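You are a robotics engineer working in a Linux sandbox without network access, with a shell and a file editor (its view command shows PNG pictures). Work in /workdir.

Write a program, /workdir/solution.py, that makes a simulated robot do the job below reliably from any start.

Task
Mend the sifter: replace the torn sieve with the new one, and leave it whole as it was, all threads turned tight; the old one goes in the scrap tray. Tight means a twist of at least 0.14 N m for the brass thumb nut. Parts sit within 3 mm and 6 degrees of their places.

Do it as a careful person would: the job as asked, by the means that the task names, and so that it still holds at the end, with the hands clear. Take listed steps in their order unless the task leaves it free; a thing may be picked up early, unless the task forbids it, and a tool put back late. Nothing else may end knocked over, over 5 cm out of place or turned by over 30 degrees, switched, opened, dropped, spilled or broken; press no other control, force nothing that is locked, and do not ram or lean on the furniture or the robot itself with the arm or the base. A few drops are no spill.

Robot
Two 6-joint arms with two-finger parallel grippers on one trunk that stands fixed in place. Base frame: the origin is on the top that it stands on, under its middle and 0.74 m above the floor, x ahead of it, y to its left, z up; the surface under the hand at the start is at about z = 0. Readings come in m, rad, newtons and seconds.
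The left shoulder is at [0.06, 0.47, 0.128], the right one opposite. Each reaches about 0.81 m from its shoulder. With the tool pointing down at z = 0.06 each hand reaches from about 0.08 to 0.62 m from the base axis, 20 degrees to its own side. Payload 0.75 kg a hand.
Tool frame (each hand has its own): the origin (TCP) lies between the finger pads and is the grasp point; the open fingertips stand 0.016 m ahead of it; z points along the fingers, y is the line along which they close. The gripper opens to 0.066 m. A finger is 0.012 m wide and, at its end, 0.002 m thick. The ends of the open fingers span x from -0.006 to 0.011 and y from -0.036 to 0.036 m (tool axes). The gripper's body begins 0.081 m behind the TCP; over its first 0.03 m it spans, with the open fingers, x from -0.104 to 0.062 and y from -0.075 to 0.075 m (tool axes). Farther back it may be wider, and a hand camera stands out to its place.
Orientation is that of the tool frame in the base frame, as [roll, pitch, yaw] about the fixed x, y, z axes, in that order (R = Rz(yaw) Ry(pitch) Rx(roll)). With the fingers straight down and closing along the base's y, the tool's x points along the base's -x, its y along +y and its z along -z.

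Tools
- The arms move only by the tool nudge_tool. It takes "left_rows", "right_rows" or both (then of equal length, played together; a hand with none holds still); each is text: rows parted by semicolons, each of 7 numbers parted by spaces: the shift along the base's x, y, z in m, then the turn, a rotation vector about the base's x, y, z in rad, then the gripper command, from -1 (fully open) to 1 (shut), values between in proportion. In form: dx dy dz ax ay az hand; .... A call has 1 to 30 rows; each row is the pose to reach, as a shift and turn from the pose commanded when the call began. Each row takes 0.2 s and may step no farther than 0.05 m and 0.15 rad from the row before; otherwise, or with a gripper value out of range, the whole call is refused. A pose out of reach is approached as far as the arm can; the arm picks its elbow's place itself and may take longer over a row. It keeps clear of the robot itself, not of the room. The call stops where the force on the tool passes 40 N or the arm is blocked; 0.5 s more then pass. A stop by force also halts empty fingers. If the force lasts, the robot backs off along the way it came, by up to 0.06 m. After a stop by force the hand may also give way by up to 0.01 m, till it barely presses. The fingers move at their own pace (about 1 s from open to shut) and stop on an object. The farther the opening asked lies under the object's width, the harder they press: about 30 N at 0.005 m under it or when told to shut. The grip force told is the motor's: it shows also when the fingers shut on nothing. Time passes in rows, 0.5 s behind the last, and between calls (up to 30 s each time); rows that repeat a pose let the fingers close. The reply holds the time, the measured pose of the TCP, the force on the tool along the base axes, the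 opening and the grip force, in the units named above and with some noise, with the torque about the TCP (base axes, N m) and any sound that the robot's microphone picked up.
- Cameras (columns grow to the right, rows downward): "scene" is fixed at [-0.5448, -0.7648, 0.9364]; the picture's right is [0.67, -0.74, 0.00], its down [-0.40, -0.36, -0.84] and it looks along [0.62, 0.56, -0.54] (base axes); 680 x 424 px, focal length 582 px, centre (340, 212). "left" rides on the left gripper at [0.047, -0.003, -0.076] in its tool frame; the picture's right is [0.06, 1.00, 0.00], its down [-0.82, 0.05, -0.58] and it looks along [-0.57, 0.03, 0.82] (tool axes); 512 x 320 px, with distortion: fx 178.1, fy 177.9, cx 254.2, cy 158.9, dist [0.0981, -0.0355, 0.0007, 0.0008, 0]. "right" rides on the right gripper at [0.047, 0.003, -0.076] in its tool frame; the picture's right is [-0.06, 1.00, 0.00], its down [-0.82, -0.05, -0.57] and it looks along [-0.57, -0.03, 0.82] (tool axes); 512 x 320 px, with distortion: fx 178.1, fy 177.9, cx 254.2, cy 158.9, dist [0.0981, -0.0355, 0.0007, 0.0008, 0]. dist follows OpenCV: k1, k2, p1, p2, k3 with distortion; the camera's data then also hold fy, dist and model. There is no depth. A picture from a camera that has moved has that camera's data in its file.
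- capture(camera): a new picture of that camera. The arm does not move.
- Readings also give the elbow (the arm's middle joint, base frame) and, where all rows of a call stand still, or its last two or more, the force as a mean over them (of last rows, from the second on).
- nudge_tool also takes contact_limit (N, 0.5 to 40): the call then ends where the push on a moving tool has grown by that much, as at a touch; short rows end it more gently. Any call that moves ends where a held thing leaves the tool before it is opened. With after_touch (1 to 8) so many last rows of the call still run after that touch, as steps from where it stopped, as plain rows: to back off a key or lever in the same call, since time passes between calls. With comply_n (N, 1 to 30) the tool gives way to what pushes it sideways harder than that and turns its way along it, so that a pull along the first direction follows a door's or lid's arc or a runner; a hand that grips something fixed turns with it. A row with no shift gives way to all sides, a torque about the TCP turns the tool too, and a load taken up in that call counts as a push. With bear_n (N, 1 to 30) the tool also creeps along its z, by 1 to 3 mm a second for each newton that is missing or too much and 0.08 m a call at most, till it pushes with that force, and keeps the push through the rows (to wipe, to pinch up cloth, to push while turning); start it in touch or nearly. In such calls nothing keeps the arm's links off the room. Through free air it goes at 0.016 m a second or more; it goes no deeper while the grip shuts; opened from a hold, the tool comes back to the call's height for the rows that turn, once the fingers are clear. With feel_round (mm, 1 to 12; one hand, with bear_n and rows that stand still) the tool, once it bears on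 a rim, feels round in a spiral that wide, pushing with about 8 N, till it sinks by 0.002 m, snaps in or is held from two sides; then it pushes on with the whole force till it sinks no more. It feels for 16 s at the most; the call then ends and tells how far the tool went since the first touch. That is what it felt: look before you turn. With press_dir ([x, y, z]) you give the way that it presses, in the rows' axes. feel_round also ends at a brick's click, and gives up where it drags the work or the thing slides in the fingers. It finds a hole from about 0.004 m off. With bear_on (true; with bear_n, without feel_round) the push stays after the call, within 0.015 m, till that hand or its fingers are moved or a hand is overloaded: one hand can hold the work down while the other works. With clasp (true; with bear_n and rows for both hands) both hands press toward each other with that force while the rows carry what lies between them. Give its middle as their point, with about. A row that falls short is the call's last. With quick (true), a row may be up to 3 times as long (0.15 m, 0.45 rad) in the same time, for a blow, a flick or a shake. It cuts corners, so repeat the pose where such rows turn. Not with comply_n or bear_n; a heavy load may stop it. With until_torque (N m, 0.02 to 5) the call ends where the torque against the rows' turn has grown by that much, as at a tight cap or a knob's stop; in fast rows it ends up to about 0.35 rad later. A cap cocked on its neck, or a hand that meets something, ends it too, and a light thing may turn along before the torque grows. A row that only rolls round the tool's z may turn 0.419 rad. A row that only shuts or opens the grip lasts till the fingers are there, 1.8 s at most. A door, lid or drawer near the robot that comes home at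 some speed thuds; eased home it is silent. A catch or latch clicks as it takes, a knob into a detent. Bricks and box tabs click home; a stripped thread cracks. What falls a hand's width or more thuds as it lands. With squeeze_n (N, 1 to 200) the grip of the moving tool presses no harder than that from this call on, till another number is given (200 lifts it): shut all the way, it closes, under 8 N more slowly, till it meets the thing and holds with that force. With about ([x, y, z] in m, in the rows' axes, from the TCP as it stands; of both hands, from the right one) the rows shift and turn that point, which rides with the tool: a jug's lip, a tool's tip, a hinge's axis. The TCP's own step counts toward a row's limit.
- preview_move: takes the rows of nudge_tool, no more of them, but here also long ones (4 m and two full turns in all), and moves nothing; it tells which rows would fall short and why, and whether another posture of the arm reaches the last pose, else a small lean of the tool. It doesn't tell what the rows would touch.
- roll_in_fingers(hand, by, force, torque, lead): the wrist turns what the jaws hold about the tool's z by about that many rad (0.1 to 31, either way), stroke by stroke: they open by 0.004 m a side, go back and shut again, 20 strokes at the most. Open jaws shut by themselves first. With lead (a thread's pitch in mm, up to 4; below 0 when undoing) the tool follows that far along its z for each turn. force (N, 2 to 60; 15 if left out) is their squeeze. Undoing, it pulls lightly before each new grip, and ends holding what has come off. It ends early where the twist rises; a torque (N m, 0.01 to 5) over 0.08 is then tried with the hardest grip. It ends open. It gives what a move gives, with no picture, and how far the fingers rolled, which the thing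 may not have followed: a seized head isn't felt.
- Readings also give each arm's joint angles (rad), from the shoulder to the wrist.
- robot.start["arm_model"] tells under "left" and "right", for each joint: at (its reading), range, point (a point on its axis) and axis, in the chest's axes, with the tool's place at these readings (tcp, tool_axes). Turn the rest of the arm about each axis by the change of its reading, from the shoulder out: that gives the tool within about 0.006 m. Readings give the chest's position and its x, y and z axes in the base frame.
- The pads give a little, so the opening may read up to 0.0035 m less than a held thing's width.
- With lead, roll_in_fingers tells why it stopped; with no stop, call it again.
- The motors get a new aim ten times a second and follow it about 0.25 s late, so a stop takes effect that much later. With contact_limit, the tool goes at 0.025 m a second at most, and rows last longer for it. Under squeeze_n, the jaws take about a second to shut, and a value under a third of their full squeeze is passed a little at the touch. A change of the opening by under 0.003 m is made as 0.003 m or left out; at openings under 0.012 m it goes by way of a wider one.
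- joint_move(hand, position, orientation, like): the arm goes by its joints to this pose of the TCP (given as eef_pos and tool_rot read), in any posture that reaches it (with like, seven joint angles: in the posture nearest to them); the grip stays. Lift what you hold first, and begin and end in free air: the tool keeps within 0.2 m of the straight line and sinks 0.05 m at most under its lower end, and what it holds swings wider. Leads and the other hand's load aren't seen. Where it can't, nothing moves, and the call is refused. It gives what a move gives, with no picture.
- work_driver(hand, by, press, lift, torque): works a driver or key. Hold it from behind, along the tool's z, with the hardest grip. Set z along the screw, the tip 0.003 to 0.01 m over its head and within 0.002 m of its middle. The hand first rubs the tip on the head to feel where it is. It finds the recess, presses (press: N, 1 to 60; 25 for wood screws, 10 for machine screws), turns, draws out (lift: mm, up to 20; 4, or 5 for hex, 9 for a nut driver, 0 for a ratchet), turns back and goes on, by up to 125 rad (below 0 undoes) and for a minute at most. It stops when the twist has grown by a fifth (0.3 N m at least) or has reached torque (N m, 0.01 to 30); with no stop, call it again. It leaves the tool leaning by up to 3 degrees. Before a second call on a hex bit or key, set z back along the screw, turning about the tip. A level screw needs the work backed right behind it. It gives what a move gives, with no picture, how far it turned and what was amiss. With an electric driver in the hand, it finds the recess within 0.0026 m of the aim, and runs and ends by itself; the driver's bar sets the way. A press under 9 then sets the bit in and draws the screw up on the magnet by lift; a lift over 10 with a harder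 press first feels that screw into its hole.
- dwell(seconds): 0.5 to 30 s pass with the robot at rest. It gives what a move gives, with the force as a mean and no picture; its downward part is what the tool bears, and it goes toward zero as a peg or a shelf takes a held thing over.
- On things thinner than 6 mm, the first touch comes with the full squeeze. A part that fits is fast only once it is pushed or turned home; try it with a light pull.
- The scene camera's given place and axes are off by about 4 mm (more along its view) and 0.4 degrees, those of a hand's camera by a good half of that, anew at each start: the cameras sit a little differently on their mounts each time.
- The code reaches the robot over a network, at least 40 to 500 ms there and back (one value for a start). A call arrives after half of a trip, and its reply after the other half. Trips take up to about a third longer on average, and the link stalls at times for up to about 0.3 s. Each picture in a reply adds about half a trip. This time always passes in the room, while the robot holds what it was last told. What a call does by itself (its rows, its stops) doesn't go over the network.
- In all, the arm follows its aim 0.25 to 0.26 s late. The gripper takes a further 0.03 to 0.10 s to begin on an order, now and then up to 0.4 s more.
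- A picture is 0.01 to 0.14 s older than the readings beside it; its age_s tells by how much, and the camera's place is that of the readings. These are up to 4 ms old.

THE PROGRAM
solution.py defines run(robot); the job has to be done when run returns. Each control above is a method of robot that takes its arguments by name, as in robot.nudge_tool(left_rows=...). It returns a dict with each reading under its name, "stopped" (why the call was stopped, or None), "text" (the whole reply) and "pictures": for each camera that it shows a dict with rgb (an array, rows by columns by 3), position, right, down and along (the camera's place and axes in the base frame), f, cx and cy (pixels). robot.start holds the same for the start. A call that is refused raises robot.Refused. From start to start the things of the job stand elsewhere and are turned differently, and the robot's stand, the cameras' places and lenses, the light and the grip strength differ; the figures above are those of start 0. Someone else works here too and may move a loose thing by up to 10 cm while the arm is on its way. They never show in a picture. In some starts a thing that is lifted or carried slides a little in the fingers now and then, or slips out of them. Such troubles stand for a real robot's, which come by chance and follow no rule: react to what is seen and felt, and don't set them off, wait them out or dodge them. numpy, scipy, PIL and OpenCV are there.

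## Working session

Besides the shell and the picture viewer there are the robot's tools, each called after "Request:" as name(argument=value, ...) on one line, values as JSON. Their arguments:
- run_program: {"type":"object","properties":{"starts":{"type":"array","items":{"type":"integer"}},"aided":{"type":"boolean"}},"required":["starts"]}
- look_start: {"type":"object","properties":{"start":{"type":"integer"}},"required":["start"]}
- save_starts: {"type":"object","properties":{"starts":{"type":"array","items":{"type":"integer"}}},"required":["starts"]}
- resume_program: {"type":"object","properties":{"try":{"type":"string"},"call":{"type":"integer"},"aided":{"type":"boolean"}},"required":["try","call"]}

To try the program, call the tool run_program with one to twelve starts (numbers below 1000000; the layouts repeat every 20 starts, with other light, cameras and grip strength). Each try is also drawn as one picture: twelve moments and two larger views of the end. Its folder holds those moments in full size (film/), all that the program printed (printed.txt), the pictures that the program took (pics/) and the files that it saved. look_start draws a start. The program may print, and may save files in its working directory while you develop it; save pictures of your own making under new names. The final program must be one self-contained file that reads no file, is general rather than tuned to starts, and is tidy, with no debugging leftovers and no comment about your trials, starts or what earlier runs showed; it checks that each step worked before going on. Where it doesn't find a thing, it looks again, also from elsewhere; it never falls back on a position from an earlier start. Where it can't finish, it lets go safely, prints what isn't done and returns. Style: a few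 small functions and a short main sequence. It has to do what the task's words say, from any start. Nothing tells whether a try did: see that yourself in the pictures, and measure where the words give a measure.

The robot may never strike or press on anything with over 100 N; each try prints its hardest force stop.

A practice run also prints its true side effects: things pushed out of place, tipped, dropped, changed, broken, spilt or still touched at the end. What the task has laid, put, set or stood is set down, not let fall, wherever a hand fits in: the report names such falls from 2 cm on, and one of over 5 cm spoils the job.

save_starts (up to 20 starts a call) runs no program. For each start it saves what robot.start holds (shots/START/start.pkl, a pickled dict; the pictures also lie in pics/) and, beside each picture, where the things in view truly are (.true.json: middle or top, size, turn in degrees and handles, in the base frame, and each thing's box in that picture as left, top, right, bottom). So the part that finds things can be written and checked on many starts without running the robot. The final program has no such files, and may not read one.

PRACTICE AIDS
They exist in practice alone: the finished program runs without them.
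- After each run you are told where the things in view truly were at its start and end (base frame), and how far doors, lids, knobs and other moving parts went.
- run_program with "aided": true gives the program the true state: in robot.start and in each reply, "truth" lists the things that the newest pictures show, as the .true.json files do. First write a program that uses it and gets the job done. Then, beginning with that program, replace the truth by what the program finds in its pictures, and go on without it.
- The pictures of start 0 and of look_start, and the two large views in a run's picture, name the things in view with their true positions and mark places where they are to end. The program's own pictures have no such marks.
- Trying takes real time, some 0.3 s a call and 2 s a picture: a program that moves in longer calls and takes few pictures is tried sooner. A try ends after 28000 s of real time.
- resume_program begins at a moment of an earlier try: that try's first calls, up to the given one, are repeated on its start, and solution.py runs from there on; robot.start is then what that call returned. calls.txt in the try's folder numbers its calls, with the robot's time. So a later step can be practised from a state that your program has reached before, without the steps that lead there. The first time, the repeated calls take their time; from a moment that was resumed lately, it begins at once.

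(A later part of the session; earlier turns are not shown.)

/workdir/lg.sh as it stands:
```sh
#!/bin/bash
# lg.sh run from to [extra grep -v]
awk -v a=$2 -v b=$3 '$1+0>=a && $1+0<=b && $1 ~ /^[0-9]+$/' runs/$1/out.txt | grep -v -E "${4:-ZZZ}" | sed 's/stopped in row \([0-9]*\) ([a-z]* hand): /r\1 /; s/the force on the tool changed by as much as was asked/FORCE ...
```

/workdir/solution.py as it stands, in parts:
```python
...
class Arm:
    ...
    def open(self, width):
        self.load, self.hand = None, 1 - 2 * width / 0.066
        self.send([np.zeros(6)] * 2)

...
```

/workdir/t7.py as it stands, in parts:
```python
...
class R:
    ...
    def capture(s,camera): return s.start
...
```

Request:
run_program(starts=[75,84,85,86,87,88,89,90,91,92,93,94], aided=true)

```text
start 75: the program ran to its end; ended at 892 s after 527 calls; force stops 0; side effects: none; picture: runs/037_start75/film.png
truly, at the start (base frame, m): new sieve middle [0.213, 0.149, 0.02], turned -39.0 degrees; yellow sweeper middle [0.265, -0.058, 0.104], turned -90.0 degrees; brass thumb nut middle [0.265, -0.06, 0.132], turned -90.0 degrees; torn sieve middle [0.265, -0.06, 0.084], turned -90.0 degrees; scrap tray top [0.27, -0.28, 0.004], turned -90.0 degrees; sifter stand middle [0.265, -0.06, 0.068], turned -90.0 degrees; scrap tray middle [0.27, -0.28, 0.015], turned -90.0 degrees; leaflet middle [0.537, -0.179, 0.133], turned -82.0 degrees; filling nozzle middle [0.211, 0.304, 0.025], turned -65.0 degrees; black push cap middle [0.325, 0.315, 0.011], turned -90.0 degrees; white piston middle [0.325, 0.4, 0.059], turned -90.0 degrees; pump barrel middle [0.205, 0.4, 0.043], turned -90.0 degrees
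truly, at the end (base frame, m): new sieve middle [0.264, -0.06, 0.084], turned -26.0 degrees; yellow sweeper middle [0.264, -0.058, 0.104], turned -91.0 degrees; brass thumb nut middle [0.265, -0.06, 0.132], turned -147.0 degrees; torn sieve middle [0.267, -0.276, 0.024], turned -91.0 degrees; scrap tray top [0.27, -0.28, 0.004], turned -90.0 degrees; filling nozzle middle [0.211, 0.304, 0.025], turned -65.0 degrees; pump barrel middle [0.205, 0.4, 0.043], turned -90.0 degrees; white piston middle [0.325, 0.4, 0.059], turned -90.0 degrees; black push cap middle [0.325, 0.315, 0.011], turned -90.0 degrees; scrap tray middle [0.27, -0.28, 0.015], turned -90.0 degrees; sifter stand middle [0.265, -0.06, 0.068], turned -90.0 degrees; leaflet middle [0.537, -0.179, 0.133], turned -82.0 degrees

start 84: the program ran to its end; ended at 759 s after 472 calls; force stops 0; side effects: none; picture: runs/037_start84/film.png
truly, at the start (base frame, m): new sieve middle [0.208, 0.228, 0.02], turned 10.0 degrees; yellow sweeper middle [0.315, 0.042, 0.104], turned -90.0 degrees; brass thumb nut middle [0.315, 0.04, 0.132], turned -90.0 degrees; torn sieve middle [0.315, 0.04, 0.084], turned -90.0 degrees; scrap tray top [0.32, -0.18, 0.004], turned -90.0 degrees; sifter stand middle [0.315, 0.04, 0.068], turned -90.0 degrees; scrap tray middle [0.32, -0.18, 0.015], turned -90.0 degrees; filling nozzle middle [0.261, 0.404, 0.025], turned -65.0 degrees; black push cap middle [0.375, 0.415, 0.011], turned -90.0 degrees; leaflet middle [0.568, 0.025, 0.133], turned -85.0 degrees; pump barrel middle [0.255, 0.5, 0.043], turned -90.0 degrees; white piston middle [0.375, 0.5, 0.059], turned -90.0 degrees
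truly, at the end (base frame, m): new sieve middle [0.315, 0.04, 0.084], turned 11.0 degrees; yellow sweeper middle [0.315, 0.042, 0.104], turned -90.0 degrees; brass thumb nut middle [0.315, 0.04, 0.132], turned 69.0 degrees; torn sieve middle [0.321, -0.175, 0.024], turned -90.0 degrees; scrap tray top [0.32, -0.18, 0.004], turned -90.0 degrees; filling nozzle middle [0.261, 0.404, 0.025], turned -65.0 degrees; pump barrel middle [0.255, 0.5, 0.043], turned -90.0 degrees; scrap tray middle [0.32, -0.18, 0.015], turned -90.0 degrees; black push cap middle [0.375, 0.415, 0.011], turned -90.0 degrees; white piston middle [0.375, 0.5, 0.059], turned -90.0 degrees; sifter stand middle [0.315, 0.04, 0.068], turned -90.0 degrees

start 85: the program ran to its end; ended at 772 s after 478 calls; force stops 0; side effects: none; picture: runs/037_start85/film.png
truly, at the start (base frame, m): new sieve middle [0.289, 0.226, 0.02], turned 2.0 degrees; yellow sweeper middle [0.315, -0.008, 0.104], turned -90.0 degrees; brass thumb nut middle [0.315, -0.01, 0.132], turned -90.0 degrees; torn sieve middle [0.315, -0.01, 0.084], turned -90.0 degrees; scrap tray top [0.32, -0.23, 0.004], turned -90.0 degrees; sifter stand middle [0.315, -0.01, 0.068], turned -90.0 degrees; scrap tray middle [0.32, -0.23, 0.015], turned -90.0 degrees; filling nozzle middle [0.261, 0.354, 0.025], turned -65.0 degrees; black push cap middle [0.375, 0.365, 0.011], turned -90.0 degrees; leaflet middle [0.613, 0.047, 0.133], turned -87.0 degrees; pump barrel middle [0.255, 0.45, 0.043], turned -90.0 degrees; white piston middle [0.375, 0.45, 0.059], turned -90.0 degrees
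truly, at the end (base frame, m): new sieve middle [0.315, -0.01, 0.084], turned 18.0 degrees; yellow sweeper middle [0.315, -0.008, 0.104], turned -88.0 degrees; brass thumb nut middle [0.315, -0.01, 0.132], turned 31.0 degrees; torn sieve middle [0.321, -0.228, 0.024], turned -90.0 degrees; scrap tray top [0.32, -0.23, 0.004], turned -90.0 degrees; filling nozzle middle [0.261, 0.354, 0.025], turned -65.0 degrees; pump barrel middle [0.255, 0.45, 0.043], turned -90.0 degrees; scrap tray middle [0.32, -0.23, 0.015], turned -90.0 degrees; black push cap middle [0.375, 0.365, 0.011], turned -90.0 degrees; sifter stand middle [0.315, -0.01, 0.068], turned -90.0 degrees

start 86: the program ran to its end; ended at 717 s after 460 calls; force stops 0; side effects: none; picture: runs/037_start86/film.png
truly, at the start (base frame, m): new sieve middle [0.238, 0.199, 0.02], turned 140.0 degrees; yellow sweeper middle [0.265, -0.008, 0.104], turned -90.0 degrees; brass thumb nut middle [0.265, -0.01, 0.132], turned -90.0 degrees; torn sieve middle [0.265, -0.01, 0.084], turned -90.0 degrees; scrap tray top [0.27, -0.23, 0.004], turned -90.0 degrees; sifter stand middle [0.265, -0.01, 0.068], turned -90.0 degrees; scrap tray middle [0.27, -0.23, 0.015], turned -90.0 degrees; leaflet middle [0.547, -0.085, 0.133], turned -81.0 degrees; filling nozzle middle [0.211, 0.354, 0.025], turned -65.0 degrees; black push cap middle [0.325, 0.365, 0.011], turned -90.0 degrees; white piston middle [0.325, 0.45, 0.059], turned -90.0 degrees; pump barrel middle [0.205, 0.45, 0.043], turned -90.0 degrees
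truly, at the end (base frame, m): new sieve middle [0.265, -0.01, 0.084], turned 141.0 degrees; yellow sweeper middle [0.265, -0.008, 0.104], turned -90.0 degrees; brass thumb nut middle [0.265, -0.01, 0.132], turned 27.0 degrees; torn sieve middle [0.272, -0.229, 0.024], turned -90.0 degrees; scrap tray top [0.27, -0.23, 0.004], turned -90.0 degrees; filling nozzle middle [0.211, 0.354, 0.025], turned -65.0 degrees; scrap tray middle [0.27, -0.23, 0.015], turned -90.0 degrees; sifter stand middle [0.265, -0.01, 0.068], turned -90.0 degrees

start 87: the program ran to its end; ended at 685 s after 445 calls; force stops 0; side effects: none; picture: runs/037_start87/film.png
truly, at the start (base frame, m): new sieve middle [0.29, 0.154, 0.02], turned 47.0 degrees; yellow sweeper middle [0.315, -0.058, 0.104], turned -90.0 degrees; brass thumb nut middle [0.315, -0.06, 0.132], turned -90.0 degrees; torn sieve middle [0.315, -0.06, 0.084], turned -90.0 degrees; scrap tray top [0.32, -0.28, 0.004], turned -90.0 degrees; scrap tray middle [0.32, -0.28, 0.015], turned -90.0 degrees; sifter stand middle [0.315, -0.06, 0.068], turned -90.0 degrees; filling nozzle middle [0.261, 0.304, 0.025], turned -65.0 degrees; leaflet middle [0.557, 0.008, 0.133], turned -85.0 degrees; black push cap middle [0.375, 0.315, 0.011], turned -90.0 degrees; pump barrel middle [0.255, 0.4, 0.043], turned -90.0 degrees; white piston middle [0.375, 0.4, 0.059], turned -90.0 degrees
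truly, at the end (base frame, m): new sieve middle [0.315, -0.06, 0.084], turned 48.0 degrees; yellow sweeper middle [0.315, -0.058, 0.104], turned -89.0 degrees; brass thumb nut middle [0.315, -0.06, 0.132], turned 25.0 degrees; torn sieve middle [0.316, -0.272, 0.024], turned -89.0 degrees; scrap tray top [0.32, -0.28, 0.004], turned -90.0 degrees; filling nozzle middle [0.261, 0.304, 0.025], turned -65.0 degrees; pump barrel middle [0.255, 0.4, 0.043], turned -90.0 degrees; scrap tray middle [0.32, -0.28, 0.015], turned -90.0 degrees; white piston middle [0.375, 0.4, 0.059], turned -90.0 degrees; black push cap middle [0.375, 0.315, 0.011], turned -90.0 degrees; sifter stand middle [0.315, -0.06, 0.068], turned -90.0 degrees; filler base middle [0.345, 0.59, 0.035], turned -90.0 degrees

start 88: the program ran to its end; ended at 683 s after 456 calls; force stops 0; side effects: none; picture: runs/037_start88/film.png
truly, at the start (base frame, m): new sieve middle [0.264, 0.26, 0.02], turned 126.0 degrees; yellow sweeper middle [0.265, 0.042, 0.104], turned -90.0 degrees; brass thumb nut middle [0.265, 0.04, 0.132], turned -90.0 degrees; torn sieve middle [0.265, 0.04, 0.084], turned -90.0 degrees; scrap tray top [0.27, -0.18, 0.004], turned -90.0 degrees; sifter stand middle [0.265, 0.04, 0.068], turned -90.0 degrees; scrap tray middle [0.27, -0.18, 0.015], turned -90.0 degrees; leaflet middle [0.522, -0.1, 0.133], turned -82.0 degrees; filling nozzle middle [0.211, 0.404, 0.025], turned -65.0 degrees; black push cap middle [0.325, 0.415, 0.011], turned -90.0 degrees; white piston middle [0.325, 0.5, 0.059], turned -90.0 degrees; pump barrel middle [0.205, 0.5, 0.043], turned -90.0 degrees
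truly, at the end (base frame, m): new sieve middle [0.265, 0.04, 0.084], turned 127.0 degrees; yellow sweeper middle [0.265, 0.042, 0.104], turned -91.0 degrees; brass thumb nut middle [0.265, 0.04, 0.132], turned 18.0 degrees; torn sieve middle [0.269, -0.18, 0.024], turned -91.0 degrees; scrap tray top [0.27, -0.183, 0.004], turned -90.0 degrees; filling nozzle middle [0.211, 0.404, 0.025], turned -65.0 degrees; scrap tray middle [0.27, -0.183, 0.015], turned -90.0 degrees; pump barrel middle [0.205, 0.5, 0.043], turned -90.0 degrees; black push cap middle [0.325, 0.415, 0.011], turned -90.0 degrees; white piston middle [0.325, 0.5, 0.059], turned -90.0 degrees; sifter stand middle [0.265, 0.04, 0.068], turned -90.0 degrees; leaflet middle [0.522, -0.1, 0.133], turned -82.0 degrees

start 89: the program ran to its end; ended at 725 s after 431 calls; force stops 0; side effects: none; picture: runs/037_start89/film.png
truly, at the start (base frame, m): new sieve middle [0.229, 0.209, 0.02], turned 139.0 degrees; yellow sweeper middle [0.265, -0.008, 0.104], turned -90.0 degrees; brass thumb nut middle [0.265, -0.01, 0.132], turned -90.0 degrees; torn sieve middle [0.265, -0.01, 0.084], turned -90.0 degrees; scrap tray top [0.27, -0.23, 0.004], turned -90.0 degrees; sifter stand middle [0.265, -0.01, 0.068], turned -90.0 degrees; leaflet middle [0.486, -0.075, 0.133], turned -91.0 degrees; scrap tray middle [0.27, -0.23, 0.015], turned -90.0 degrees; filling nozzle middle [0.211, 0.354, 0.025], turned -65.0 degrees; black push cap middle [0.325, 0.365, 0.011], turned -90.0 degrees; white piston middle [0.325, 0.45, 0.059], turned -90.0 degrees; pump barrel middle [0.205, 0.45, 0.043], turned -90.0 degrees
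truly, at the end (base frame, m): new sieve middle [0.265, -0.009, 0.084], turned 140.0 degrees; yellow sweeper middle [0.265, -0.008, 0.104], turned -91.0 degrees; brass thumb nut middle [0.265, -0.01, 0.132], turned 24.0 degrees; torn sieve middle [0.27, -0.23, 0.024], turned -92.0 degrees; scrap tray top [0.27, -0.23, 0.004], turned -90.0 degrees; filling nozzle middle [0.211, 0.354, 0.025], turned -65.0 degrees; pump barrel middle [0.205, 0.45, 0.043], turned -90.0 degrees; scrap tray middle [0.27, -0.23, 0.015], turned -90.0 degrees; black push cap middle [0.325, 0.365, 0.011], turned -90.0 degrees; white piston middle [0.325, 0.45, 0.059], turned -90.0 degrees; sifter stand middle [0.265, -0.01, 0.068], turned -90.0 degrees; leaflet middle [0.486, -0.075, 0.133], turned -91.0 degrees

start 90: the program ran to its end; ended at 825 s after 537 calls; force stops 0; side effects: none; picture: runs/037_start90/film.png
truly, at the start (base frame, m): new sieve middle [0.286, 0.196, 0.02], turned 112.0 degrees; yellow sweeper middle [0.315, -0.008, 0.104], turned -90.0 degrees; brass thumb nut middle [0.315, -0.01, 0.132], turned -90.0 degrees; torn sieve middle [0.315, -0.01, 0.084], turned -90.0 degrees; scrap tray top [0.32, -0.23, 0.004], turned -90.0 degrees; sifter stand middle [0.315, -0.01, 0.068], turned -90.0 degrees; scrap tray middle [0.32, -0.23, 0.015], turned -90.0 degrees; filling nozzle middle [0.261, 0.354, 0.025], turned -65.0 degrees; black push cap middle [0.375, 0.365, 0.011], turned -90.0 degrees; leaflet middle [0.609, -0.048, 0.133], turned -96.0 degrees; pump barrel middle [0.255, 0.45, 0.043], turned -90.0 degrees; white piston middle [0.375, 0.45, 0.059], turned -90.0 degrees
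truly, at the end (base frame, m): new sieve middle [0.315, -0.01, 0.084], turned 115.0 degrees; yellow sweeper middle [0.315, -0.009, 0.104], turned -90.0 degrees; brass thumb nut middle [0.315, -0.01, 0.132], turned 29.0 degrees; torn sieve middle [0.322, -0.231, 0.024], turned -91.0 degrees; scrap tray top [0.32, -0.23, 0.004], turned -90.0 degrees; filling nozzle middle [0.261, 0.354, 0.025], turned -65.0 degrees; pump barrel middle [0.255, 0.45, 0.043], turned -90.0 degrees; scrap tray middle [0.32, -0.23, 0.015], turned -90.0 degrees; black push cap middle [0.375, 0.365, 0.011], turned -90.0 degrees; sifter stand middle [0.315, -0.01, 0.068], turned -90.0 degrees

start 91: the program ran to its end; ended at 653 s after 461 calls; force stops 0; side effects: none; picture: runs/037_start91/film.png
truly, at the start (base frame, m): new sieve middle [0.375, 0.188, 0.02], turned -8.0 degrees; yellow sweeper middle [0.315, -0.008, 0.104], turned -90.0 degrees; brass thumb nut middle [0.315, -0.01, 0.132], turned -90.0 degrees; torn sieve middle [0.315, -0.01, 0.084], turned -90.0 degrees; scrap tray top [0.32, -0.23, 0.004], turned -90.0 degrees; sifter stand middle [0.315, -0.01, 0.068], turned -90.0 degrees; scrap tray middle [0.32, -0.23, 0.015], turned -90.0 degrees; filling nozzle middle [0.261, 0.354, 0.025], turned -65.0 degrees; leaflet middle [0.606, -0.018, 0.133], turned -91.0 degrees; black push cap middle [0.375, 0.365, 0.011], turned -90.0 degrees; pump barrel middle [0.255, 0.45, 0.043], turned -90.0 degrees; white piston middle [0.375, 0.45, 0.059], turned -90.0 degrees
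truly, at the end (base frame, m): new sieve middle [0.315, -0.01, 0.084], turned -11.0 degrees; yellow sweeper middle [0.315, -0.009, 0.104], turned -90.0 degrees; brass thumb nut middle [0.315, -0.01, 0.132], turned 5.0 degrees; torn sieve middle [0.323, -0.227, 0.024], turned -90.0 degrees; scrap tray top [0.32, -0.23, 0.004], turned -90.0 degrees; filling nozzle middle [0.261, 0.354, 0.025], turned -65.0 degrees; pump barrel middle [0.255, 0.45, 0.043], turned -90.0 degrees; scrap tray middle [0.32, -0.23, 0.015], turned -90.0 degrees; black push cap middle [0.375, 0.365, 0.011], turned -90.0 degrees; white piston middle [0.375, 0.45, 0.059], turned -90.0 degrees; sifter stand middle [0.315, -0.01, 0.068], turned -90.0 degrees; valve holder middle [0.23, 0.64, 0.009], turned -90.0 degrees

start 92: the program ran to its end; ended at 768 s after 458 calls; force stops 0; side effects: none; picture: runs/037_start92/film.png
truly, at the start (base frame, m): new sieve middle [0.346, 0.169, 0.02], turned -83.0 degrees; yellow sweeper middle [0.315, -0.008, 0.104], turned -90.0 degrees; brass thumb nut middle [0.315, -0.01, 0.132], turned -90.0 degrees; torn sieve middle [0.315, -0.01, 0.084], turned -90.0 degrees; scrap tray top [0.32, -0.23, 0.004], turned -90.0 degrees; sifter stand middle [0.315, -0.01, 0.068], turned -90.0 degrees; scrap tray middle [0.32, -0.23, 0.015], turned -90.0 degrees; leaflet middle [0.572, -0.131, 0.133], turned -80.0 degrees; filling nozzle middle [0.261, 0.354, 0.025], turned -65.0 degrees; black push cap middle [0.375, 0.365, 0.011], turned -90.0 degrees
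truly, at the end (base frame, m): new sieve middle [0.316, -0.01, 0.084], turned -82.0 degrees; yellow sweeper middle [0.315, -0.008, 0.104], turned -90.0 degrees; brass thumb nut middle [0.315, -0.01, 0.132], turned 5.0 degrees; torn sieve middle [0.32, -0.226, 0.024], turned -90.0 degrees; scrap tray top [0.32, -0.23, 0.004], turned -90.0 degrees; filling nozzle middle [0.261, 0.354, 0.025], turned -65.0 degrees; pump barrel middle [0.255, 0.45, 0.043], turned -90.0 degrees; scrap tray middle [0.32, -0.23, 0.015], turned -90.0 degrees; black push cap middle [0.375, 0.365, 0.011], turned -90.0 degrees; white piston middle [0.375, 0.45, 0.059], turned -90.0 degrees; sifter stand middle [0.315, -0.01, 0.068], turned -90.0 degrees

start 93: the program ran to its end; ended at 802 s after 563 calls; force stops 0; side effects: none; picture: runs/037_start93/film.png
truly, at the start (base frame, m): new sieve middle [0.305, 0.153, 0.02], turned -80.0 degrees; yellow sweeper middle [0.315, -0.058, 0.104], turned -90.0 degrees; brass thumb nut middle [0.315, -0.06, 0.132], turned -90.0 degrees; torn sieve middle [0.315, -0.06, 0.084], turned -90.0 degrees; scrap tray top [0.32, -0.28, 0.004], turned -90.0 degrees; sifter stand middle [0.315, -0.06, 0.068], turned -90.0 degrees; scrap tray middle [0.32, -0.28, 0.015], turned -90.0 degrees; leaflet middle [0.553, -0.077, 0.133], turned -92.0 degrees; filling nozzle middle [0.261, 0.304, 0.025], turned -65.0 degrees; black push cap middle [0.375, 0.315, 0.011], turned -90.0 degrees; pump barrel middle [0.255, 0.4, 0.043], turned -90.0 degrees; white piston middle [0.375, 0.4, 0.059], turned -90.0 degrees
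truly, at the end (base frame, m): new sieve middle [0.315, -0.059, 0.084], turned -81.0 degrees; yellow sweeper middle [0.315, -0.058, 0.104], turned -88.0 degrees; brass thumb nut middle [0.315, -0.06, 0.132], turned 60.0 degrees; torn sieve middle [0.315, -0.281, 0.024], turned -90.0 degrees; scrap tray top [0.32, -0.28, 0.004], turned -90.0 degrees; filling nozzle middle [0.261, 0.304, 0.025], turned -65.0 degrees; scrap tray middle [0.32, -0.28, 0.015], turned -90.0 degrees; black push cap middle [0.375, 0.315, 0.011], turned -90.0 degrees; sifter stand middle [0.315, -0.06, 0.068], turned -90.0 degrees

start 94: the program ran to its end; ended at 705 s after 487 calls; force stops 0; side effects: none; picture: runs/037_start94/film.png
truly, at the start (base frame, m): new sieve middle [0.363, 0.126, 0.02], turned 179.0 degrees; yellow sweeper middle [0.315, -0.058, 0.104], turned -90.0 degrees; brass thumb nut middle [0.315, -0.06, 0.132], turned -90.0 degrees; torn sieve middle [0.315, -0.06, 0.084], turned -90.0 degrees; scrap tray top [0.32, -0.28, 0.004], turned -90.0 degrees; sifter stand middle [0.315, -0.06, 0.068], turned -90.0 degrees; scrap tray middle [0.32, -0.28, 0.015], turned -90.0 degrees; filling nozzle middle [0.261, 0.304, 0.025], turned -65.0 degrees; leaflet middle [0.598, -0.002, 0.133], turned -93.0 degrees; black push cap middle [0.375, 0.315, 0.011], turned -90.0 degrees; pump barrel middle [0.255, 0.4, 0.043], turned -90.0 degrees; white piston middle [0.375, 0.4, 0.059], turned -90.0 degrees
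truly, at the end (base frame, m): new sieve middle [0.315, -0.06, 0.084], turned 178.0 degrees; yellow sweeper middle [0.315, -0.058, 0.104], turned -90.0 degrees; brass thumb nut middle [0.315, -0.06, 0.132], turned 22.0 degrees; torn sieve middle [0.318, -0.272, 0.024], turned -92.0 degrees; scrap tray top [0.32, -0.28, 0.004], turned -90.0 degrees; filling nozzle middle [0.261, 0.304, 0.025], turned -65.0 degrees; pump barrel middle [0.255, 0.4, 0.043], turned -90.0 degrees; scrap tray middle [0.32, -0.28, 0.015], turned -90.0 degrees; white piston middle [0.375, 0.4, 0.059], turned -90.0 degrees; black push cap middle [0.375, 0.315, 0.011], turned -90.0 degrees; sifter stand middle [0.315, -0.06, 0.068], turned -90.0 degrees; filler base middle [0.345, 0.59, 0.035], turned -90.0 degrees
```

```bash
cd /workdir; for s in 75 84 85 86 87 88 89 90 91 92 93 94; do echo "== $s: $(grep -c SLIPPED runs/037_start$s/out.txt) slipped, $(grep -c 'PUT BACK' runs/037_start$s/out.txt) putback, printed: $(cat runs/037_start$s/printed.txt | head -3)"; grep -E "^ *[0-9]+ +[0-9]+ +screw" runs/037_start$s/out.txt | tail -3 | sed 's/  */ /g' | cut -c1-150; done
```

```text
== 75: 2 slipped, 0 putback, printed: 
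502 848 screw 0 rise 0.2 16 False wound 2.59 w 0.0254 moved [-1.5 0.9 -1.1] [-0.05, 0.13, 0.07]
508 860 screw 0 rise -0.0 16 True wound -1.17 w 0.0273 moved [-0.4 -0.9 0. ] [0.02, 0.03, -0.1]
518 876 screw 0 rise -1.0 30 True wound -2.16 w 0.0251 moved [ 0. 0.2 0. ] [-0.08, -0.11, -0.12]
== 84: 0 slipped, 0 putback, printed: 
445 715 screw 0 rise 1.4 16 False wound 2.61 w 0.0253 moved [ 2.2 -0.5 -1. ] [0.07, -0.01, 0.05]
456 733 screw 0 rise 0.3 16 True wound -0.96 w 0.0262 moved [-2.4 0.2 -0.2] [0.06, 0.05, -0.1]
463 742 screw 0 rise 0.0 30 True wound -2.48 w 0.0255 moved [-0.1 -0.3 0. ] [0.0, -0.03, -0.01]
== 85: 0 slipped, 0 putback, printed: 
453 730 screw 0 rise 1.2 16 False wound 2.59 w 0.0271 moved [ 1.3 -0.4 -0.9] [-0.05, 0.05, 0.1]
459 742 screw 0 rise 0.6 16 True wound -0.73 w 0.0253 moved [ 0. -0.6 -0.1] [0.02, -0.03, -0.24]
469 756 screw 0 rise 0.1 30 True wound -2.17 w 0.0251 moved [ 1. -0.4 -0.2] [0.12, -0.09, -0.28]
== 86: 0 slipped, 0 putback, printed: 
436 678 screw 0 rise 1.0 16 False wound 2.60 w 0.0252 moved [-3. 1.6 -1. ] [-0.08, 0.14, 0.08]
444 693 screw 0 rise 0.4 16 True wound -1.10 w 0.0274 moved [ 0.1 0.5 -0.2] [0.05, 0.05, -0.18]
451 702 screw 0 rise -0.2 30 True wound -2.46 w 0.0270 moved [ 0.1 -0.2 0. ] [-0.01, -0.02, -0.28]
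== 87: 0 slipped, 0 putback, printed: 
418 643 screw 0 rise 0.9 16 False wound 2.60 w 0.0273 moved [-0.4 0.1 -1.1] [0.07, -0.01, 0.1]
427 658 screw 0 rise 0.4 16 True wound -0.77 w 0.0254 moved [-0.9 -1. -0.3] [-0.03, -0.06, -0.21]
436 670 screw 0 rise 0.0 30 True wound -2.23 w 0.0250 moved [ 1. 0.4 0. ] [-0.14, -0.02, -0.27]
== 88: 0 slipped, 0 putback, printed: 
435 648 screw 0 rise 1.5 16 False wound 2.61 w 0.0252 moved [ 1.1 0.6 -0.4] [0.01, -0.04, 0.05]
441 659 screw 0 rise 0.7 16 True wound -0.93 w 0.0276 moved [-1.3 1.4 -0.1] [-0.06, -0.03, -0.19]
447 668 screw 0 rise 0.2 30 True wound -2.37 w 0.0261 moved [-0.3 -0.8 0.1] [0.05, -0.11, -0.09]
== 89: 0 slipped, 0 putback, printed: 
406 683 screw 0 rise 0.7 16 False wound 2.59 w 0.0253 moved [ 0. 1.4 -0.2] [-0.03, 0.14, 0.08]
412 695 screw 0 rise -0.3 16 True wound -1.13 w 0.0271 moved [ 0.2 0. 0.2] [-0.07, 0.02, -0.14]
422 709 screw 0 rise -0.6 30 True wound -2.39 w 0.0268 moved [ 0.1 0.2 0. ] [0.0, 0.03, -0.18]
== 90: 3 slipped, 0 putback, printed: 
507 779 screw 0 rise 0.8 16 False wound 2.61 w 0.0256 moved [-1.3 1.5 2.2] [0.03, 0.02, 0.09]
517 795 screw 0 rise -0.4 16 True wound -1.48 w 0.0255 moved [ 4.1 -2.4 0. ] [0.05, 0.01, -0.18]
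528 810 screw 0 rise 0.0 30 True wound -2.17 w 0.0250 moved [ 1.2 -0.2 0.4] [0.06, -0.02, -0.13]
== 91: 0 slipped, 0 putback, printed: 
434 614 screw 0 rise 0.7 16 False wound 2.62 w 0.0253 moved [-1.2 0.7 -1. ] [-0.06, 0.26, 0.08]
441 625 screw 0 rise 0.1 16 True wound -0.83 w 0.0267 moved [-0.7 -2.7 0.2] [-0.02, -0.09, -0.11]
452 639 screw 0 rise -0.4 30 True wound -2.30 w 0.0267 moved [-0.2 0.1 -0.1] [0.12, -0.11, -0.17]
== 92: 0 slipped, 0 putback, printed: 
435 727 screw 0 rise 0.6 16 False wound 2.61 w 0.0272 moved [ 0.9 -0.1 -0.3] [0.05, 0.02, 0.06]
442 741 screw 0 rise -0.6 16 True wound -0.25 w 0.0255 moved [-2.4 -3.4 -0.2] [0.03, -0.01, -0.06]
449 751 screw 0 rise -0.7 30 True wound -2.44 w 0.0255 moved [ 0.1 0.1 0. ] [-0.03, -0.02, 0.06]
== 93: 0 slipped, 0 putback, printed: 
540 769 screw 0 rise -0.3 16 False wound 2.61 w 0.0272 moved [ 0.6 -0.3 -0.7] [-0.14, 0.15, 0.06]
549 782 screw 0 rise -1.0 16 True wound -1.41 w 0.0253 moved [-0.1 0.5 -0.4] [0.1, -0.04, -0.23]
554 788 screw 0 rise -1.2 30 True wound -2.44 w 0.0269 moved [-0.1 0. 0. ] [0.07, 0.05, -0.18]
== 94: 0 slipped, 0 putback, printed: 
462 665 screw 0 rise 0.8 16 False wound 2.62 w 0.0272 moved [-0.5 0.4 -0.8] [-0.09, 0.05, 0.03]
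471 679 screw 0 rise 0.2 16 True wound -0.69 w 0.0256 moved [-1.9 -2.7 -0.4] [0.01, -0.02, -0.21]
478 689 screw 0 rise -0.6 30 True wound -2.11 w 0.0250 moved [-1.2 0.3 0.2] [0.0, -0.01, -0.14]
```

```bash
cd /workdir && ./lg.sh 037_start75 380 530 | grep -E "screw|SLIP|STEP|PUT| T " | sed -E 's/ T .*(nut \[[^]]*\] [^ ]* [0-9]*).*/ T \1/' | cut -c1-140 | tail -50
```

```text
381 647 T nut [48, -228, 7] -165.0 0
382 647 T nut [48, -228, 7] -165.0 0
385 651 T nut [48, -228, 7] -165.0 0
386 651 T nut [48, -228, 7] -165.0 0
388 654 T nut [48, -228, 7] -165.0 0
392 660 T nut [48, -228, 7] -165.0 0
393 660 T nut [48, -228, 7] -165.0 0
393 660 STEP put_on thumb nut
396 665 T nut [48, -228, 7] -165.0 0
398 673 T nut [48, -228, 7] -165.0 0
400 677 T nut [48, -228, 7] -165.0 0
406 684 T nut [48, -230, 7] -154.0 2
408 688 T nut [48, -233, 184] -153.0 2
410 691 T nut [263, -58, 173] -153.0 2
413 694 T nut [265, -60, 166] -153.0 0
418 701 T nut [265, -60, 150] -152.0 1
419 701 T nut [265, -60, 150] -152.0 1
426 710 T nut [265, -60, 139] -153.0 1
430 715 T nut [265, -60, 138] -153.0 0
431 715 T nut [265, -60, 138] -153.0 0
436 723 T nut [265, -60, 138] -153.0 0
444 737 screw 0 rise 5.9 16 False wound 2.60 w 0.0259 moved [-2.1 0.9 -1.9] [-0.03, 0.08, 0.02]
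447 742 T nut [265, -60, 137] -97.0 0
456 757 screw 0 rise 5.5 16 False wound 2.62 w 0.0273 moved [0.3 0. -1.5] [-0.03, -0.01, 0.05]
459 762 T nut [265, -60, 136] -33.0 0
467 775 screw 0 rise 4.6 16 False wound 2.61 w 0.0254 moved [-0.4 0.4 -1.3] [-0.07, 0.08, 0.11]
470 780 T nut [265, -60, 135] 30.0 0
476 791 screw 0 rise 3.9 16 False wound 2.61 w 0.0273 moved [0.5 0.2 -0.7] [-0.02, 0.11, 0.04]
479 796 T nut [265, -60, 134] 91.0 0
486 810 screw 0 rise 2.9 16 False wound 2.60 w 0.0254 moved [-1.8 2.6 0.4] [-0.02, -0.05, 0.07]
489 815 T nut [265, -60, 134] 164.0 0
496 830 screw 0 rise 1.0 16 False wound 2.61 w 0.0273 moved [0. -0.4 -0.8] [-0.05, 0.15, 0.09]
499 835 T nut [265, -60, 133] -134.0 0
502 848 screw 0 rise 0.2 16 False wound 2.59 w 0.0254 moved [-1.5 0.9 -1.1] [-0.05, 0.13, 0.07]
505 853 T nut [265, -60, 132] -60.0 0
508 860 screw 0 rise -0.0 16 True wound -1.17 w 0.0273 moved [-0.4 -0.9 0. ] [0.02, 0.03, -0.1]
511 864 T nut [265, -60, 132] -131.0 0
518 876 screw 0 rise -1.0 30 True wound -2.16 w 0.0251 moved [0. 0.2 0. ] [-0.08, -0.11, -0.12]
```

```bash
cd /workdir; for s in 75 84 85 86 87 88 89 90 91 92 93 94; do echo -n "$s: "; n=$(grep -c . runs/037_start$s/out.txt); tail -60 runs/037_start$s/out.txt | grep -E "screw| T " | sed -E 's/.* T .*nut \[[^]]*\] ([^ ]*) [0-9]*.*/\1/; s/.*screw 0 rise [^ ]* ([0-9]*) (True|False) wound ([^ ]*).*/[\1 \2 \3]/' | tail -6 | tr '\n' ' '; echo; done
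```

```text
75: -134.0 [16 False 2.59] -60.0 [16 True -1.17] -131.0 [30 True -2.16] 
84: 100.0 [16 False 2.61] 173.0 [16 True -0.96] 76.0 [30 True -2.48] 
85: 73.0 [16 False 2.59] 135.0 [16 True -0.73] 36.0 [30 True -2.17] 
86: 50.0 [16 False 2.60] 120.0 [16 True -1.10] 35.0 [30 True -2.46] 
87: 63.0 [16 False 2.60] 126.0 [16 True -0.77] 31.0 [30 True -2.23] 
88: 53.0 [16 False 2.61] 125.0 [16 True -0.93] 31.0 [30 True -2.37] 
89: 47.0 [16 False 2.59] 121.0 [16 True -1.13] 34.0 [30 True -2.39] 
90: 23.0 [16 False 2.61] 76.0 [16 True -1.48] 35.0 [30 True -2.17] 
91: 42.0 [16 False 2.62] 112.0 [16 True -0.83] 23.0 [30 True -2.30] 
92: 71.0 [16 False 2.61] 131.0 [16 True -0.25] 14.0 [30 True -2.44] 
93: 69.0 [16 False 2.61] 131.0 [16 True -1.41] 69.0 [30 True -2.44] 
94: 64.0 [16 False 2.62] 127.0 [16 True -0.69] 29.0 [30 True -2.11] 
```

```bash
cd /workdir && cat jump111.py; cat build.py; tail -14 runs/037_start92/calls.txt | cut -c1-260
```

```text
# ---- dev only: resumes with the nut gripped before its last undo stroke
def run(robot):
    global REC, OUT
    REC = Recorder(robot); OUT = sys.stdout
    REC.start = {**pickle.load(open('/workdir/runs/030_start71/rec.pkl', 'rb'))[0], **robot.start}
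    arm = Arm(REC, 'right'); arm.aim = arm.read.apply(UP); arm.hand = 1.0
    start = np.array([0.3139, -0.0036, 0.1512])
    log((arm.pos - start) * 1e3)
    arm.trim(start, 0.0007); arm.look(); arm.settle(start, arm.rot, 0.001); log((arm.pos - start) * 1e3); arm.look()
    arm.open(0.042); arm.look(); leave_nut(arm); arm.look()
import sys
import sys
src=open('/workdir/main.py').read()
if sys.argv[1]=='clean':
    out=''.join(l for l in src.splitlines(True) if not l.rstrip().endswith('#dbg'))
else:
    out=src+open('/workdir/devtail.py').read()+'RESUME = %r\n'%((sys.argv[2],int(sys.argv[3])) if len(sys.argv)>2 else None,)
open('/workdir/solution.py','w').write(out)
445 744.8 s capture
446 746.3 s nudge_tool
447 747.5 s nudge_tool
448 749.2 s nudge_tool
449 751.3 s nudge_tool
450 752.8 s nudge_tool
451 754.5 s nudge_tool
452 756.2 s nudge_tool
453 758.3 s nudge_tool
454 759.5 s nudge_tool
455 760.7 s nudge_tool
456 762.0 s nudge_tool
457 764.0 s nudge_tool
458 768.1 s nudge_tool
```

```bash
cd /workdir && cat > probe_tight.py <<'E'
import numpy as np
from scipy.spatial.transform import Rotation as Rot
def run(robot):
    s = robot.start
    side = 'left' if s['left_width'] < 0.035 else 'right'
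    aim = Rot.from_euler('xyz', s[side + '_tool_rot']).apply([0, 0, 1.0])
    def yaw():
        r = robot.capture(camera=side)
        return [t['yaw'] for t in r['truth'] if 'nut' in t['name']]
    def rows(a, n, hand=1): return {side + '_rows': ';'.join('0 0 0 %f %f %f %f' % (*(aim * a * k / n), hand) for k in range(1, n + 1))}
    print(side, 'as left', yaw(), s[side + '_wrist_torque'])
    robot.nudge_tool(**rows(0, 2), squeeze_n=40)
    for k in range(9):
        r = robot.nudge_tool(**rows(0.06, 3))
        print(k, 'joint %.3f' % r[side + '_joint angles'][6], 'torque', r[side + '_wrist_torque'], 'w', r[side + '_width'], 'nut', yaw())
        if abs(r[side + '_wrist_torque'][2]) > 0.5: break
    robot.nudge_tool(**rows(0, 2, -0.5))
E
cp probe_tight.py solution.py
```

```text
(no output)
```

Request:
resume_program(try="037_start92", call=449, aided=true)

```text
start 92: the program ran to its end; ended at 757 s after 5 calls; force stops 0; side effects: none; picture: runs/038_start92/film.png
truly, at the start (base frame, m): new sieve middle [0.346, 0.169, 0.02], turned -83.0 degrees; yellow sweeper middle [0.315, -0.008, 0.104], turned -90.0 degrees; brass thumb nut middle [0.315, -0.01, 0.132], turned -90.0 degrees; torn sieve middle [0.315, -0.01, 0.084], turned -90.0 degrees; scrap tray top [0.32, -0.23, 0.004], turned -90.0 degrees; sifter stand middle [0.315, -0.01, 0.068], turned -90.0 degrees; scrap tray middle [0.32, -0.23, 0.015], turned -90.0 degrees; leaflet middle [0.572, -0.131, 0.133], turned -80.0 degrees; filling nozzle middle [0.261, 0.354, 0.025], turned -65.0 degrees; black push cap middle [0.375, 0.365, 0.011], turned -90.0 degrees
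truly, at the end (base frame, m): new sieve middle [0.316, -0.01, 0.084], turned -82.0 degrees; yellow sweeper middle [0.315, -0.008, 0.104], turned -90.0 degrees; brass thumb nut middle [0.315, -0.01, 0.132], turned 5.0 degrees; torn sieve middle [0.32, -0.226, 0.024], turned -90.0 degrees; scrap tray top [0.32, -0.23, 0.004], turned -90.0 degrees; sifter stand middle [0.315, -0.01, 0.068], turned -90.0 degrees; scrap tray middle [0.32, -0.23, 0.015], turned -90.0 degrees; leaflet middle [0.572, -0.131, 0.133], turned -80.0 degrees; filling nozzle middle [0.261, 0.354, 0.025], turned -65.0 degrees; pump barrel middle [0.255, 0.45, 0.043], turned -90.0 degrees; black push cap middle [0.375, 0.365, 0.011], turned -90.0 degrees; white piston middle [0.375, 0.45, 0.059], turned -90.0 degrees
right as left [5.0] [-0.04, 0.02, -0.01]
0 joint -2.405 torque [0.04, 0.01, 0.56] w 0.0258 nut [5.0]
```

Request:
resume_program(try="037_start84", call=463, aided=true)

```text
start 84: the program ran to its end; ended at 749 s after 7 calls; force stops 0; side effects: none; picture: runs/039_start84/film.png
truly, at the start (base frame, m): new sieve middle [0.208, 0.228, 0.02], turned 10.0 degrees; yellow sweeper middle [0.315, 0.042, 0.104], turned -90.0 degrees; brass thumb nut middle [0.315, 0.04, 0.132], turned -90.0 degrees; torn sieve middle [0.315, 0.04, 0.084], turned -90.0 degrees; scrap tray top [0.32, -0.18, 0.004], turned -90.0 degrees; sifter stand middle [0.315, 0.04, 0.068], turned -90.0 degrees; scrap tray middle [0.32, -0.18, 0.015], turned -90.0 degrees; filling nozzle middle [0.261, 0.404, 0.025], turned -65.0 degrees; black push cap middle [0.375, 0.415, 0.011], turned -90.0 degrees; leaflet middle [0.568, 0.025, 0.133], turned -85.0 degrees; pump barrel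 middle [0.255, 0.5, 0.043], turned -90.0 degrees; white piston middle [0.375, 0.5, 0.059], turned -90.0 degrees
truly, at the end (base frame, m): new sieve middle [0.315, 0.04, 0.084], turned 11.0 degrees; yellow sweeper middle [0.315, 0.042, 0.104], turned -90.0 degrees; brass thumb nut middle [0.315, 0.04, 0.132], turned 69.0 degrees; torn sieve middle [0.321, -0.175, 0.024], turned -90.0 degrees; scrap tray top [0.32, -0.18, 0.004], turned -90.0 degrees; sifter stand middle [0.315, 0.04, 0.068], turned -90.0 degrees; leaflet middle [0.568, 0.025, 0.133], turned -85.0 degrees; scrap tray middle [0.32, -0.18, 0.015], turned -90.0 degrees; filling nozzle middle [0.261, 0.404, 0.025], turned -65.0 degrees; black push cap middle [0.375, 0.415, 0.011], turned -90.0 degrees
left as left [69.0] [0.03, -0.06, 0.02]
0 joint 2.449 torque [0.07, 0.03, 0.48] w 0.0255 nut [69.0]
1 joint 2.391 torque [-0.03, -0.06, 0.51] w 0.026 nut [69.0]
```

Request:
resume_program(try="037_start75", call=518, aided=true)

```text
start 75: the program ran to its end; ended at 887 s after 11 calls; force stops 0; side effects: none; picture: runs/040_start75/film.png
truly, at the start (base frame, m): new sieve middle [0.213, 0.149, 0.02], turned -39.0 degrees; yellow sweeper middle [0.265, -0.058, 0.104], turned -90.0 degrees; brass thumb nut middle [0.265, -0.06, 0.132], turned -90.0 degrees; torn sieve middle [0.265, -0.06, 0.084], turned -90.0 degrees; scrap tray top [0.27, -0.28, 0.004], turned -90.0 degrees; sifter stand middle [0.265, -0.06, 0.068], turned -90.0 degrees; scrap tray middle [0.27, -0.28, 0.015], turned -90.0 degrees; leaflet middle [0.537, -0.179, 0.133], turned -82.0 degrees; filling nozzle middle [0.211, 0.304, 0.025], turned -65.0 degrees; black push cap middle [0.325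, 0.315, 0.011], turned -90.0 degrees; white piston middle [0.325, 0.4, 0.059], turned -90.0 degrees; pump barrel middle [0.205, 0.4, 0.043], turned -90.0 degrees
truly, at the end (base frame, m): new sieve middle [0.264, -0.06, 0.084], turned -26.0 degrees; yellow sweeper middle [0.264, -0.058, 0.104], turned -91.0 degrees; brass thumb nut middle [0.265, -0.06, 0.132], turned -154.0 degrees; torn sieve middle [0.267, -0.276, 0.024], turned -91.0 degrees; scrap tray top [0.27, -0.28, 0.004], turned -90.0 degrees; sifter stand middle [0.265, -0.06, 0.068], turned -90.0 degrees; scrap tray middle [0.27, -0.28, 0.015], turned -90.0 degrees; filling nozzle middle [0.211, 0.304, 0.025], turned -65.0 degrees; pump barrel middle [0.205, 0.4, 0.043], turned -90.0 degrees; leaflet middle [0.537, -0.179, 0.133], turned -82.0 degrees; white piston middle [0.325, 0.4, 0.059], turned -90.0 degrees; black push cap middle [0.325, 0.315, 0.011], turned -90.0 degrees; filler base middle [0.295, 0.59, 0.035], turned -90.0 degrees; valve holder middle [0.18, 0.59, 0.009], turned -90.0 degrees
right as left [-147.0] [-0.09, -0.1, -0.17]
0 joint -2.119 torque [0.13, 0.14, 0.35] w 0.0251 nut [-149.0]
1 joint -2.056 torque [0.09, 0.09, 0.3] w 0.0251 nut [-153.0]
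2 joint -2.004 torque [0.03, 0.05, 0.45] w 0.0251 nut [-154.0]
3 joint -1.955 torque [0.06, -0.04, 0.63] w 0.0254 nut [-154.0]
```

Request:
resume_program(try="037_start90", call=528, aided=true)

```text
start 90: the program ran to its end; ended at 827 s after 21 calls; force stops 0; side effects: none; picture: runs/041_start90/film.png
truly, at the start (base frame, m): new sieve middle [0.286, 0.196, 0.02], turned 112.0 degrees; yellow sweeper middle [0.315, -0.008, 0.104], turned -90.0 degrees; brass thumb nut middle [0.315, -0.01, 0.132], turned -90.0 degrees; torn sieve middle [0.315, -0.01, 0.084], turned -90.0 degrees; scrap tray top [0.32, -0.23, 0.004], turned -90.0 degrees; sifter stand middle [0.315, -0.01, 0.068], turned -90.0 degrees; scrap tray middle [0.32, -0.23, 0.015], turned -90.0 degrees; filling nozzle middle [0.261, 0.354, 0.025], turned -65.0 degrees; black push cap middle [0.375, 0.365, 0.011], turned -90.0 degrees; leaflet middle [0.609, -0.048, 0.133], turned -96.0 degrees; pump barrel middle [0.255, 0.45, 0.043], turned -90.0 degrees; white piston middle [0.375, 0.45, 0.059], turned -90.0 degrees
truly, at the end (base frame, m): new sieve middle [0.315, -0.01, 0.084], turned 115.0 degrees; yellow sweeper middle [0.315, -0.009, 0.104], turned -90.0 degrees; brass thumb nut middle [0.315, -0.01, 0.132], turned 22.0 degrees; torn sieve middle [0.322, -0.231, 0.024], turned -91.0 degrees; scrap tray top [0.32, -0.23, 0.004], turned -90.0 degrees; sifter stand middle [0.315, -0.01, 0.068], turned -90.0 degrees; scrap tray middle [0.32, -0.23, 0.015], turned -90.0 degrees; leaflet middle [0.609, -0.048, 0.133], turned -96.0 degrees; filling nozzle middle [0.261, 0.354, 0.025], turned -65.0 degrees; pump barrel middle [0.255, 0.45, 0.043], turned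 -90.0 degrees; black push cap middle [0.375, 0.365, 0.011], turned -90.0 degrees; white piston middle [0.375, 0.45, 0.059], turned -90.0 degrees
right as left [29.0] [0.07, -0.04, -0.15]
0 joint -2.140 torque [0.09, -0.03, 0.27] w 0.025 nut [27.0]
1 joint -2.077 torque [-0.01, 0.09, 0.3] w 0.025 nut [24.0]
2 joint -2.021 torque [0.06, -0.03, 0.41] w 0.025 nut [22.0]
3 joint -1.963 torque [0.18, -0.01, 0.5] w 0.0252 nut [22.0]
4 joint -1.902 torque [0.15, -0.01, 0.48] w 0.0255 nut [22.0]
5 joint -1.840 torque [0.12, 0.01, 0.39] w 0.0256 nut [22.0]
6 joint -1.772 torque [0.08, -0.01, 0.18] w 0.025 nut [22.0]
7 joint -1.705 torque [0.06, 0.26, 0.13] w 0.0189 nut [22.0]
8 joint -1.655 torque [0.04, -0.13, 0.4] w 0.0184 nut [22.0]
```

```bash
cd /workdir && python3 build.py clean && cp solution.py final_042.py && wc -l solution.py && grep -n -E "dbg|log\(|truth|open\(['\"]|pickle|import " solution.py; python3 -m pyflakes solution.py 2>&1 | head; python3 -c "import ast;ast.parse(open('solution.py').read())" && awk 'length>120' solution.py | head
```

```text
1243 solution.py
2:from collections import namedtuple
3:from contextlib import contextmanager, suppress
4:from dataclasses import dataclass, replace
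6:import cv2
7:import numpy as np
8:from scipy.optimize import minimize
9:from scipy.spatial.transform import Rotation as Rot
231:        r, g, b = np.moveaxis(np.log(self.rgb + 10), 2, 0)
python3.13: No module named pyflakes
```

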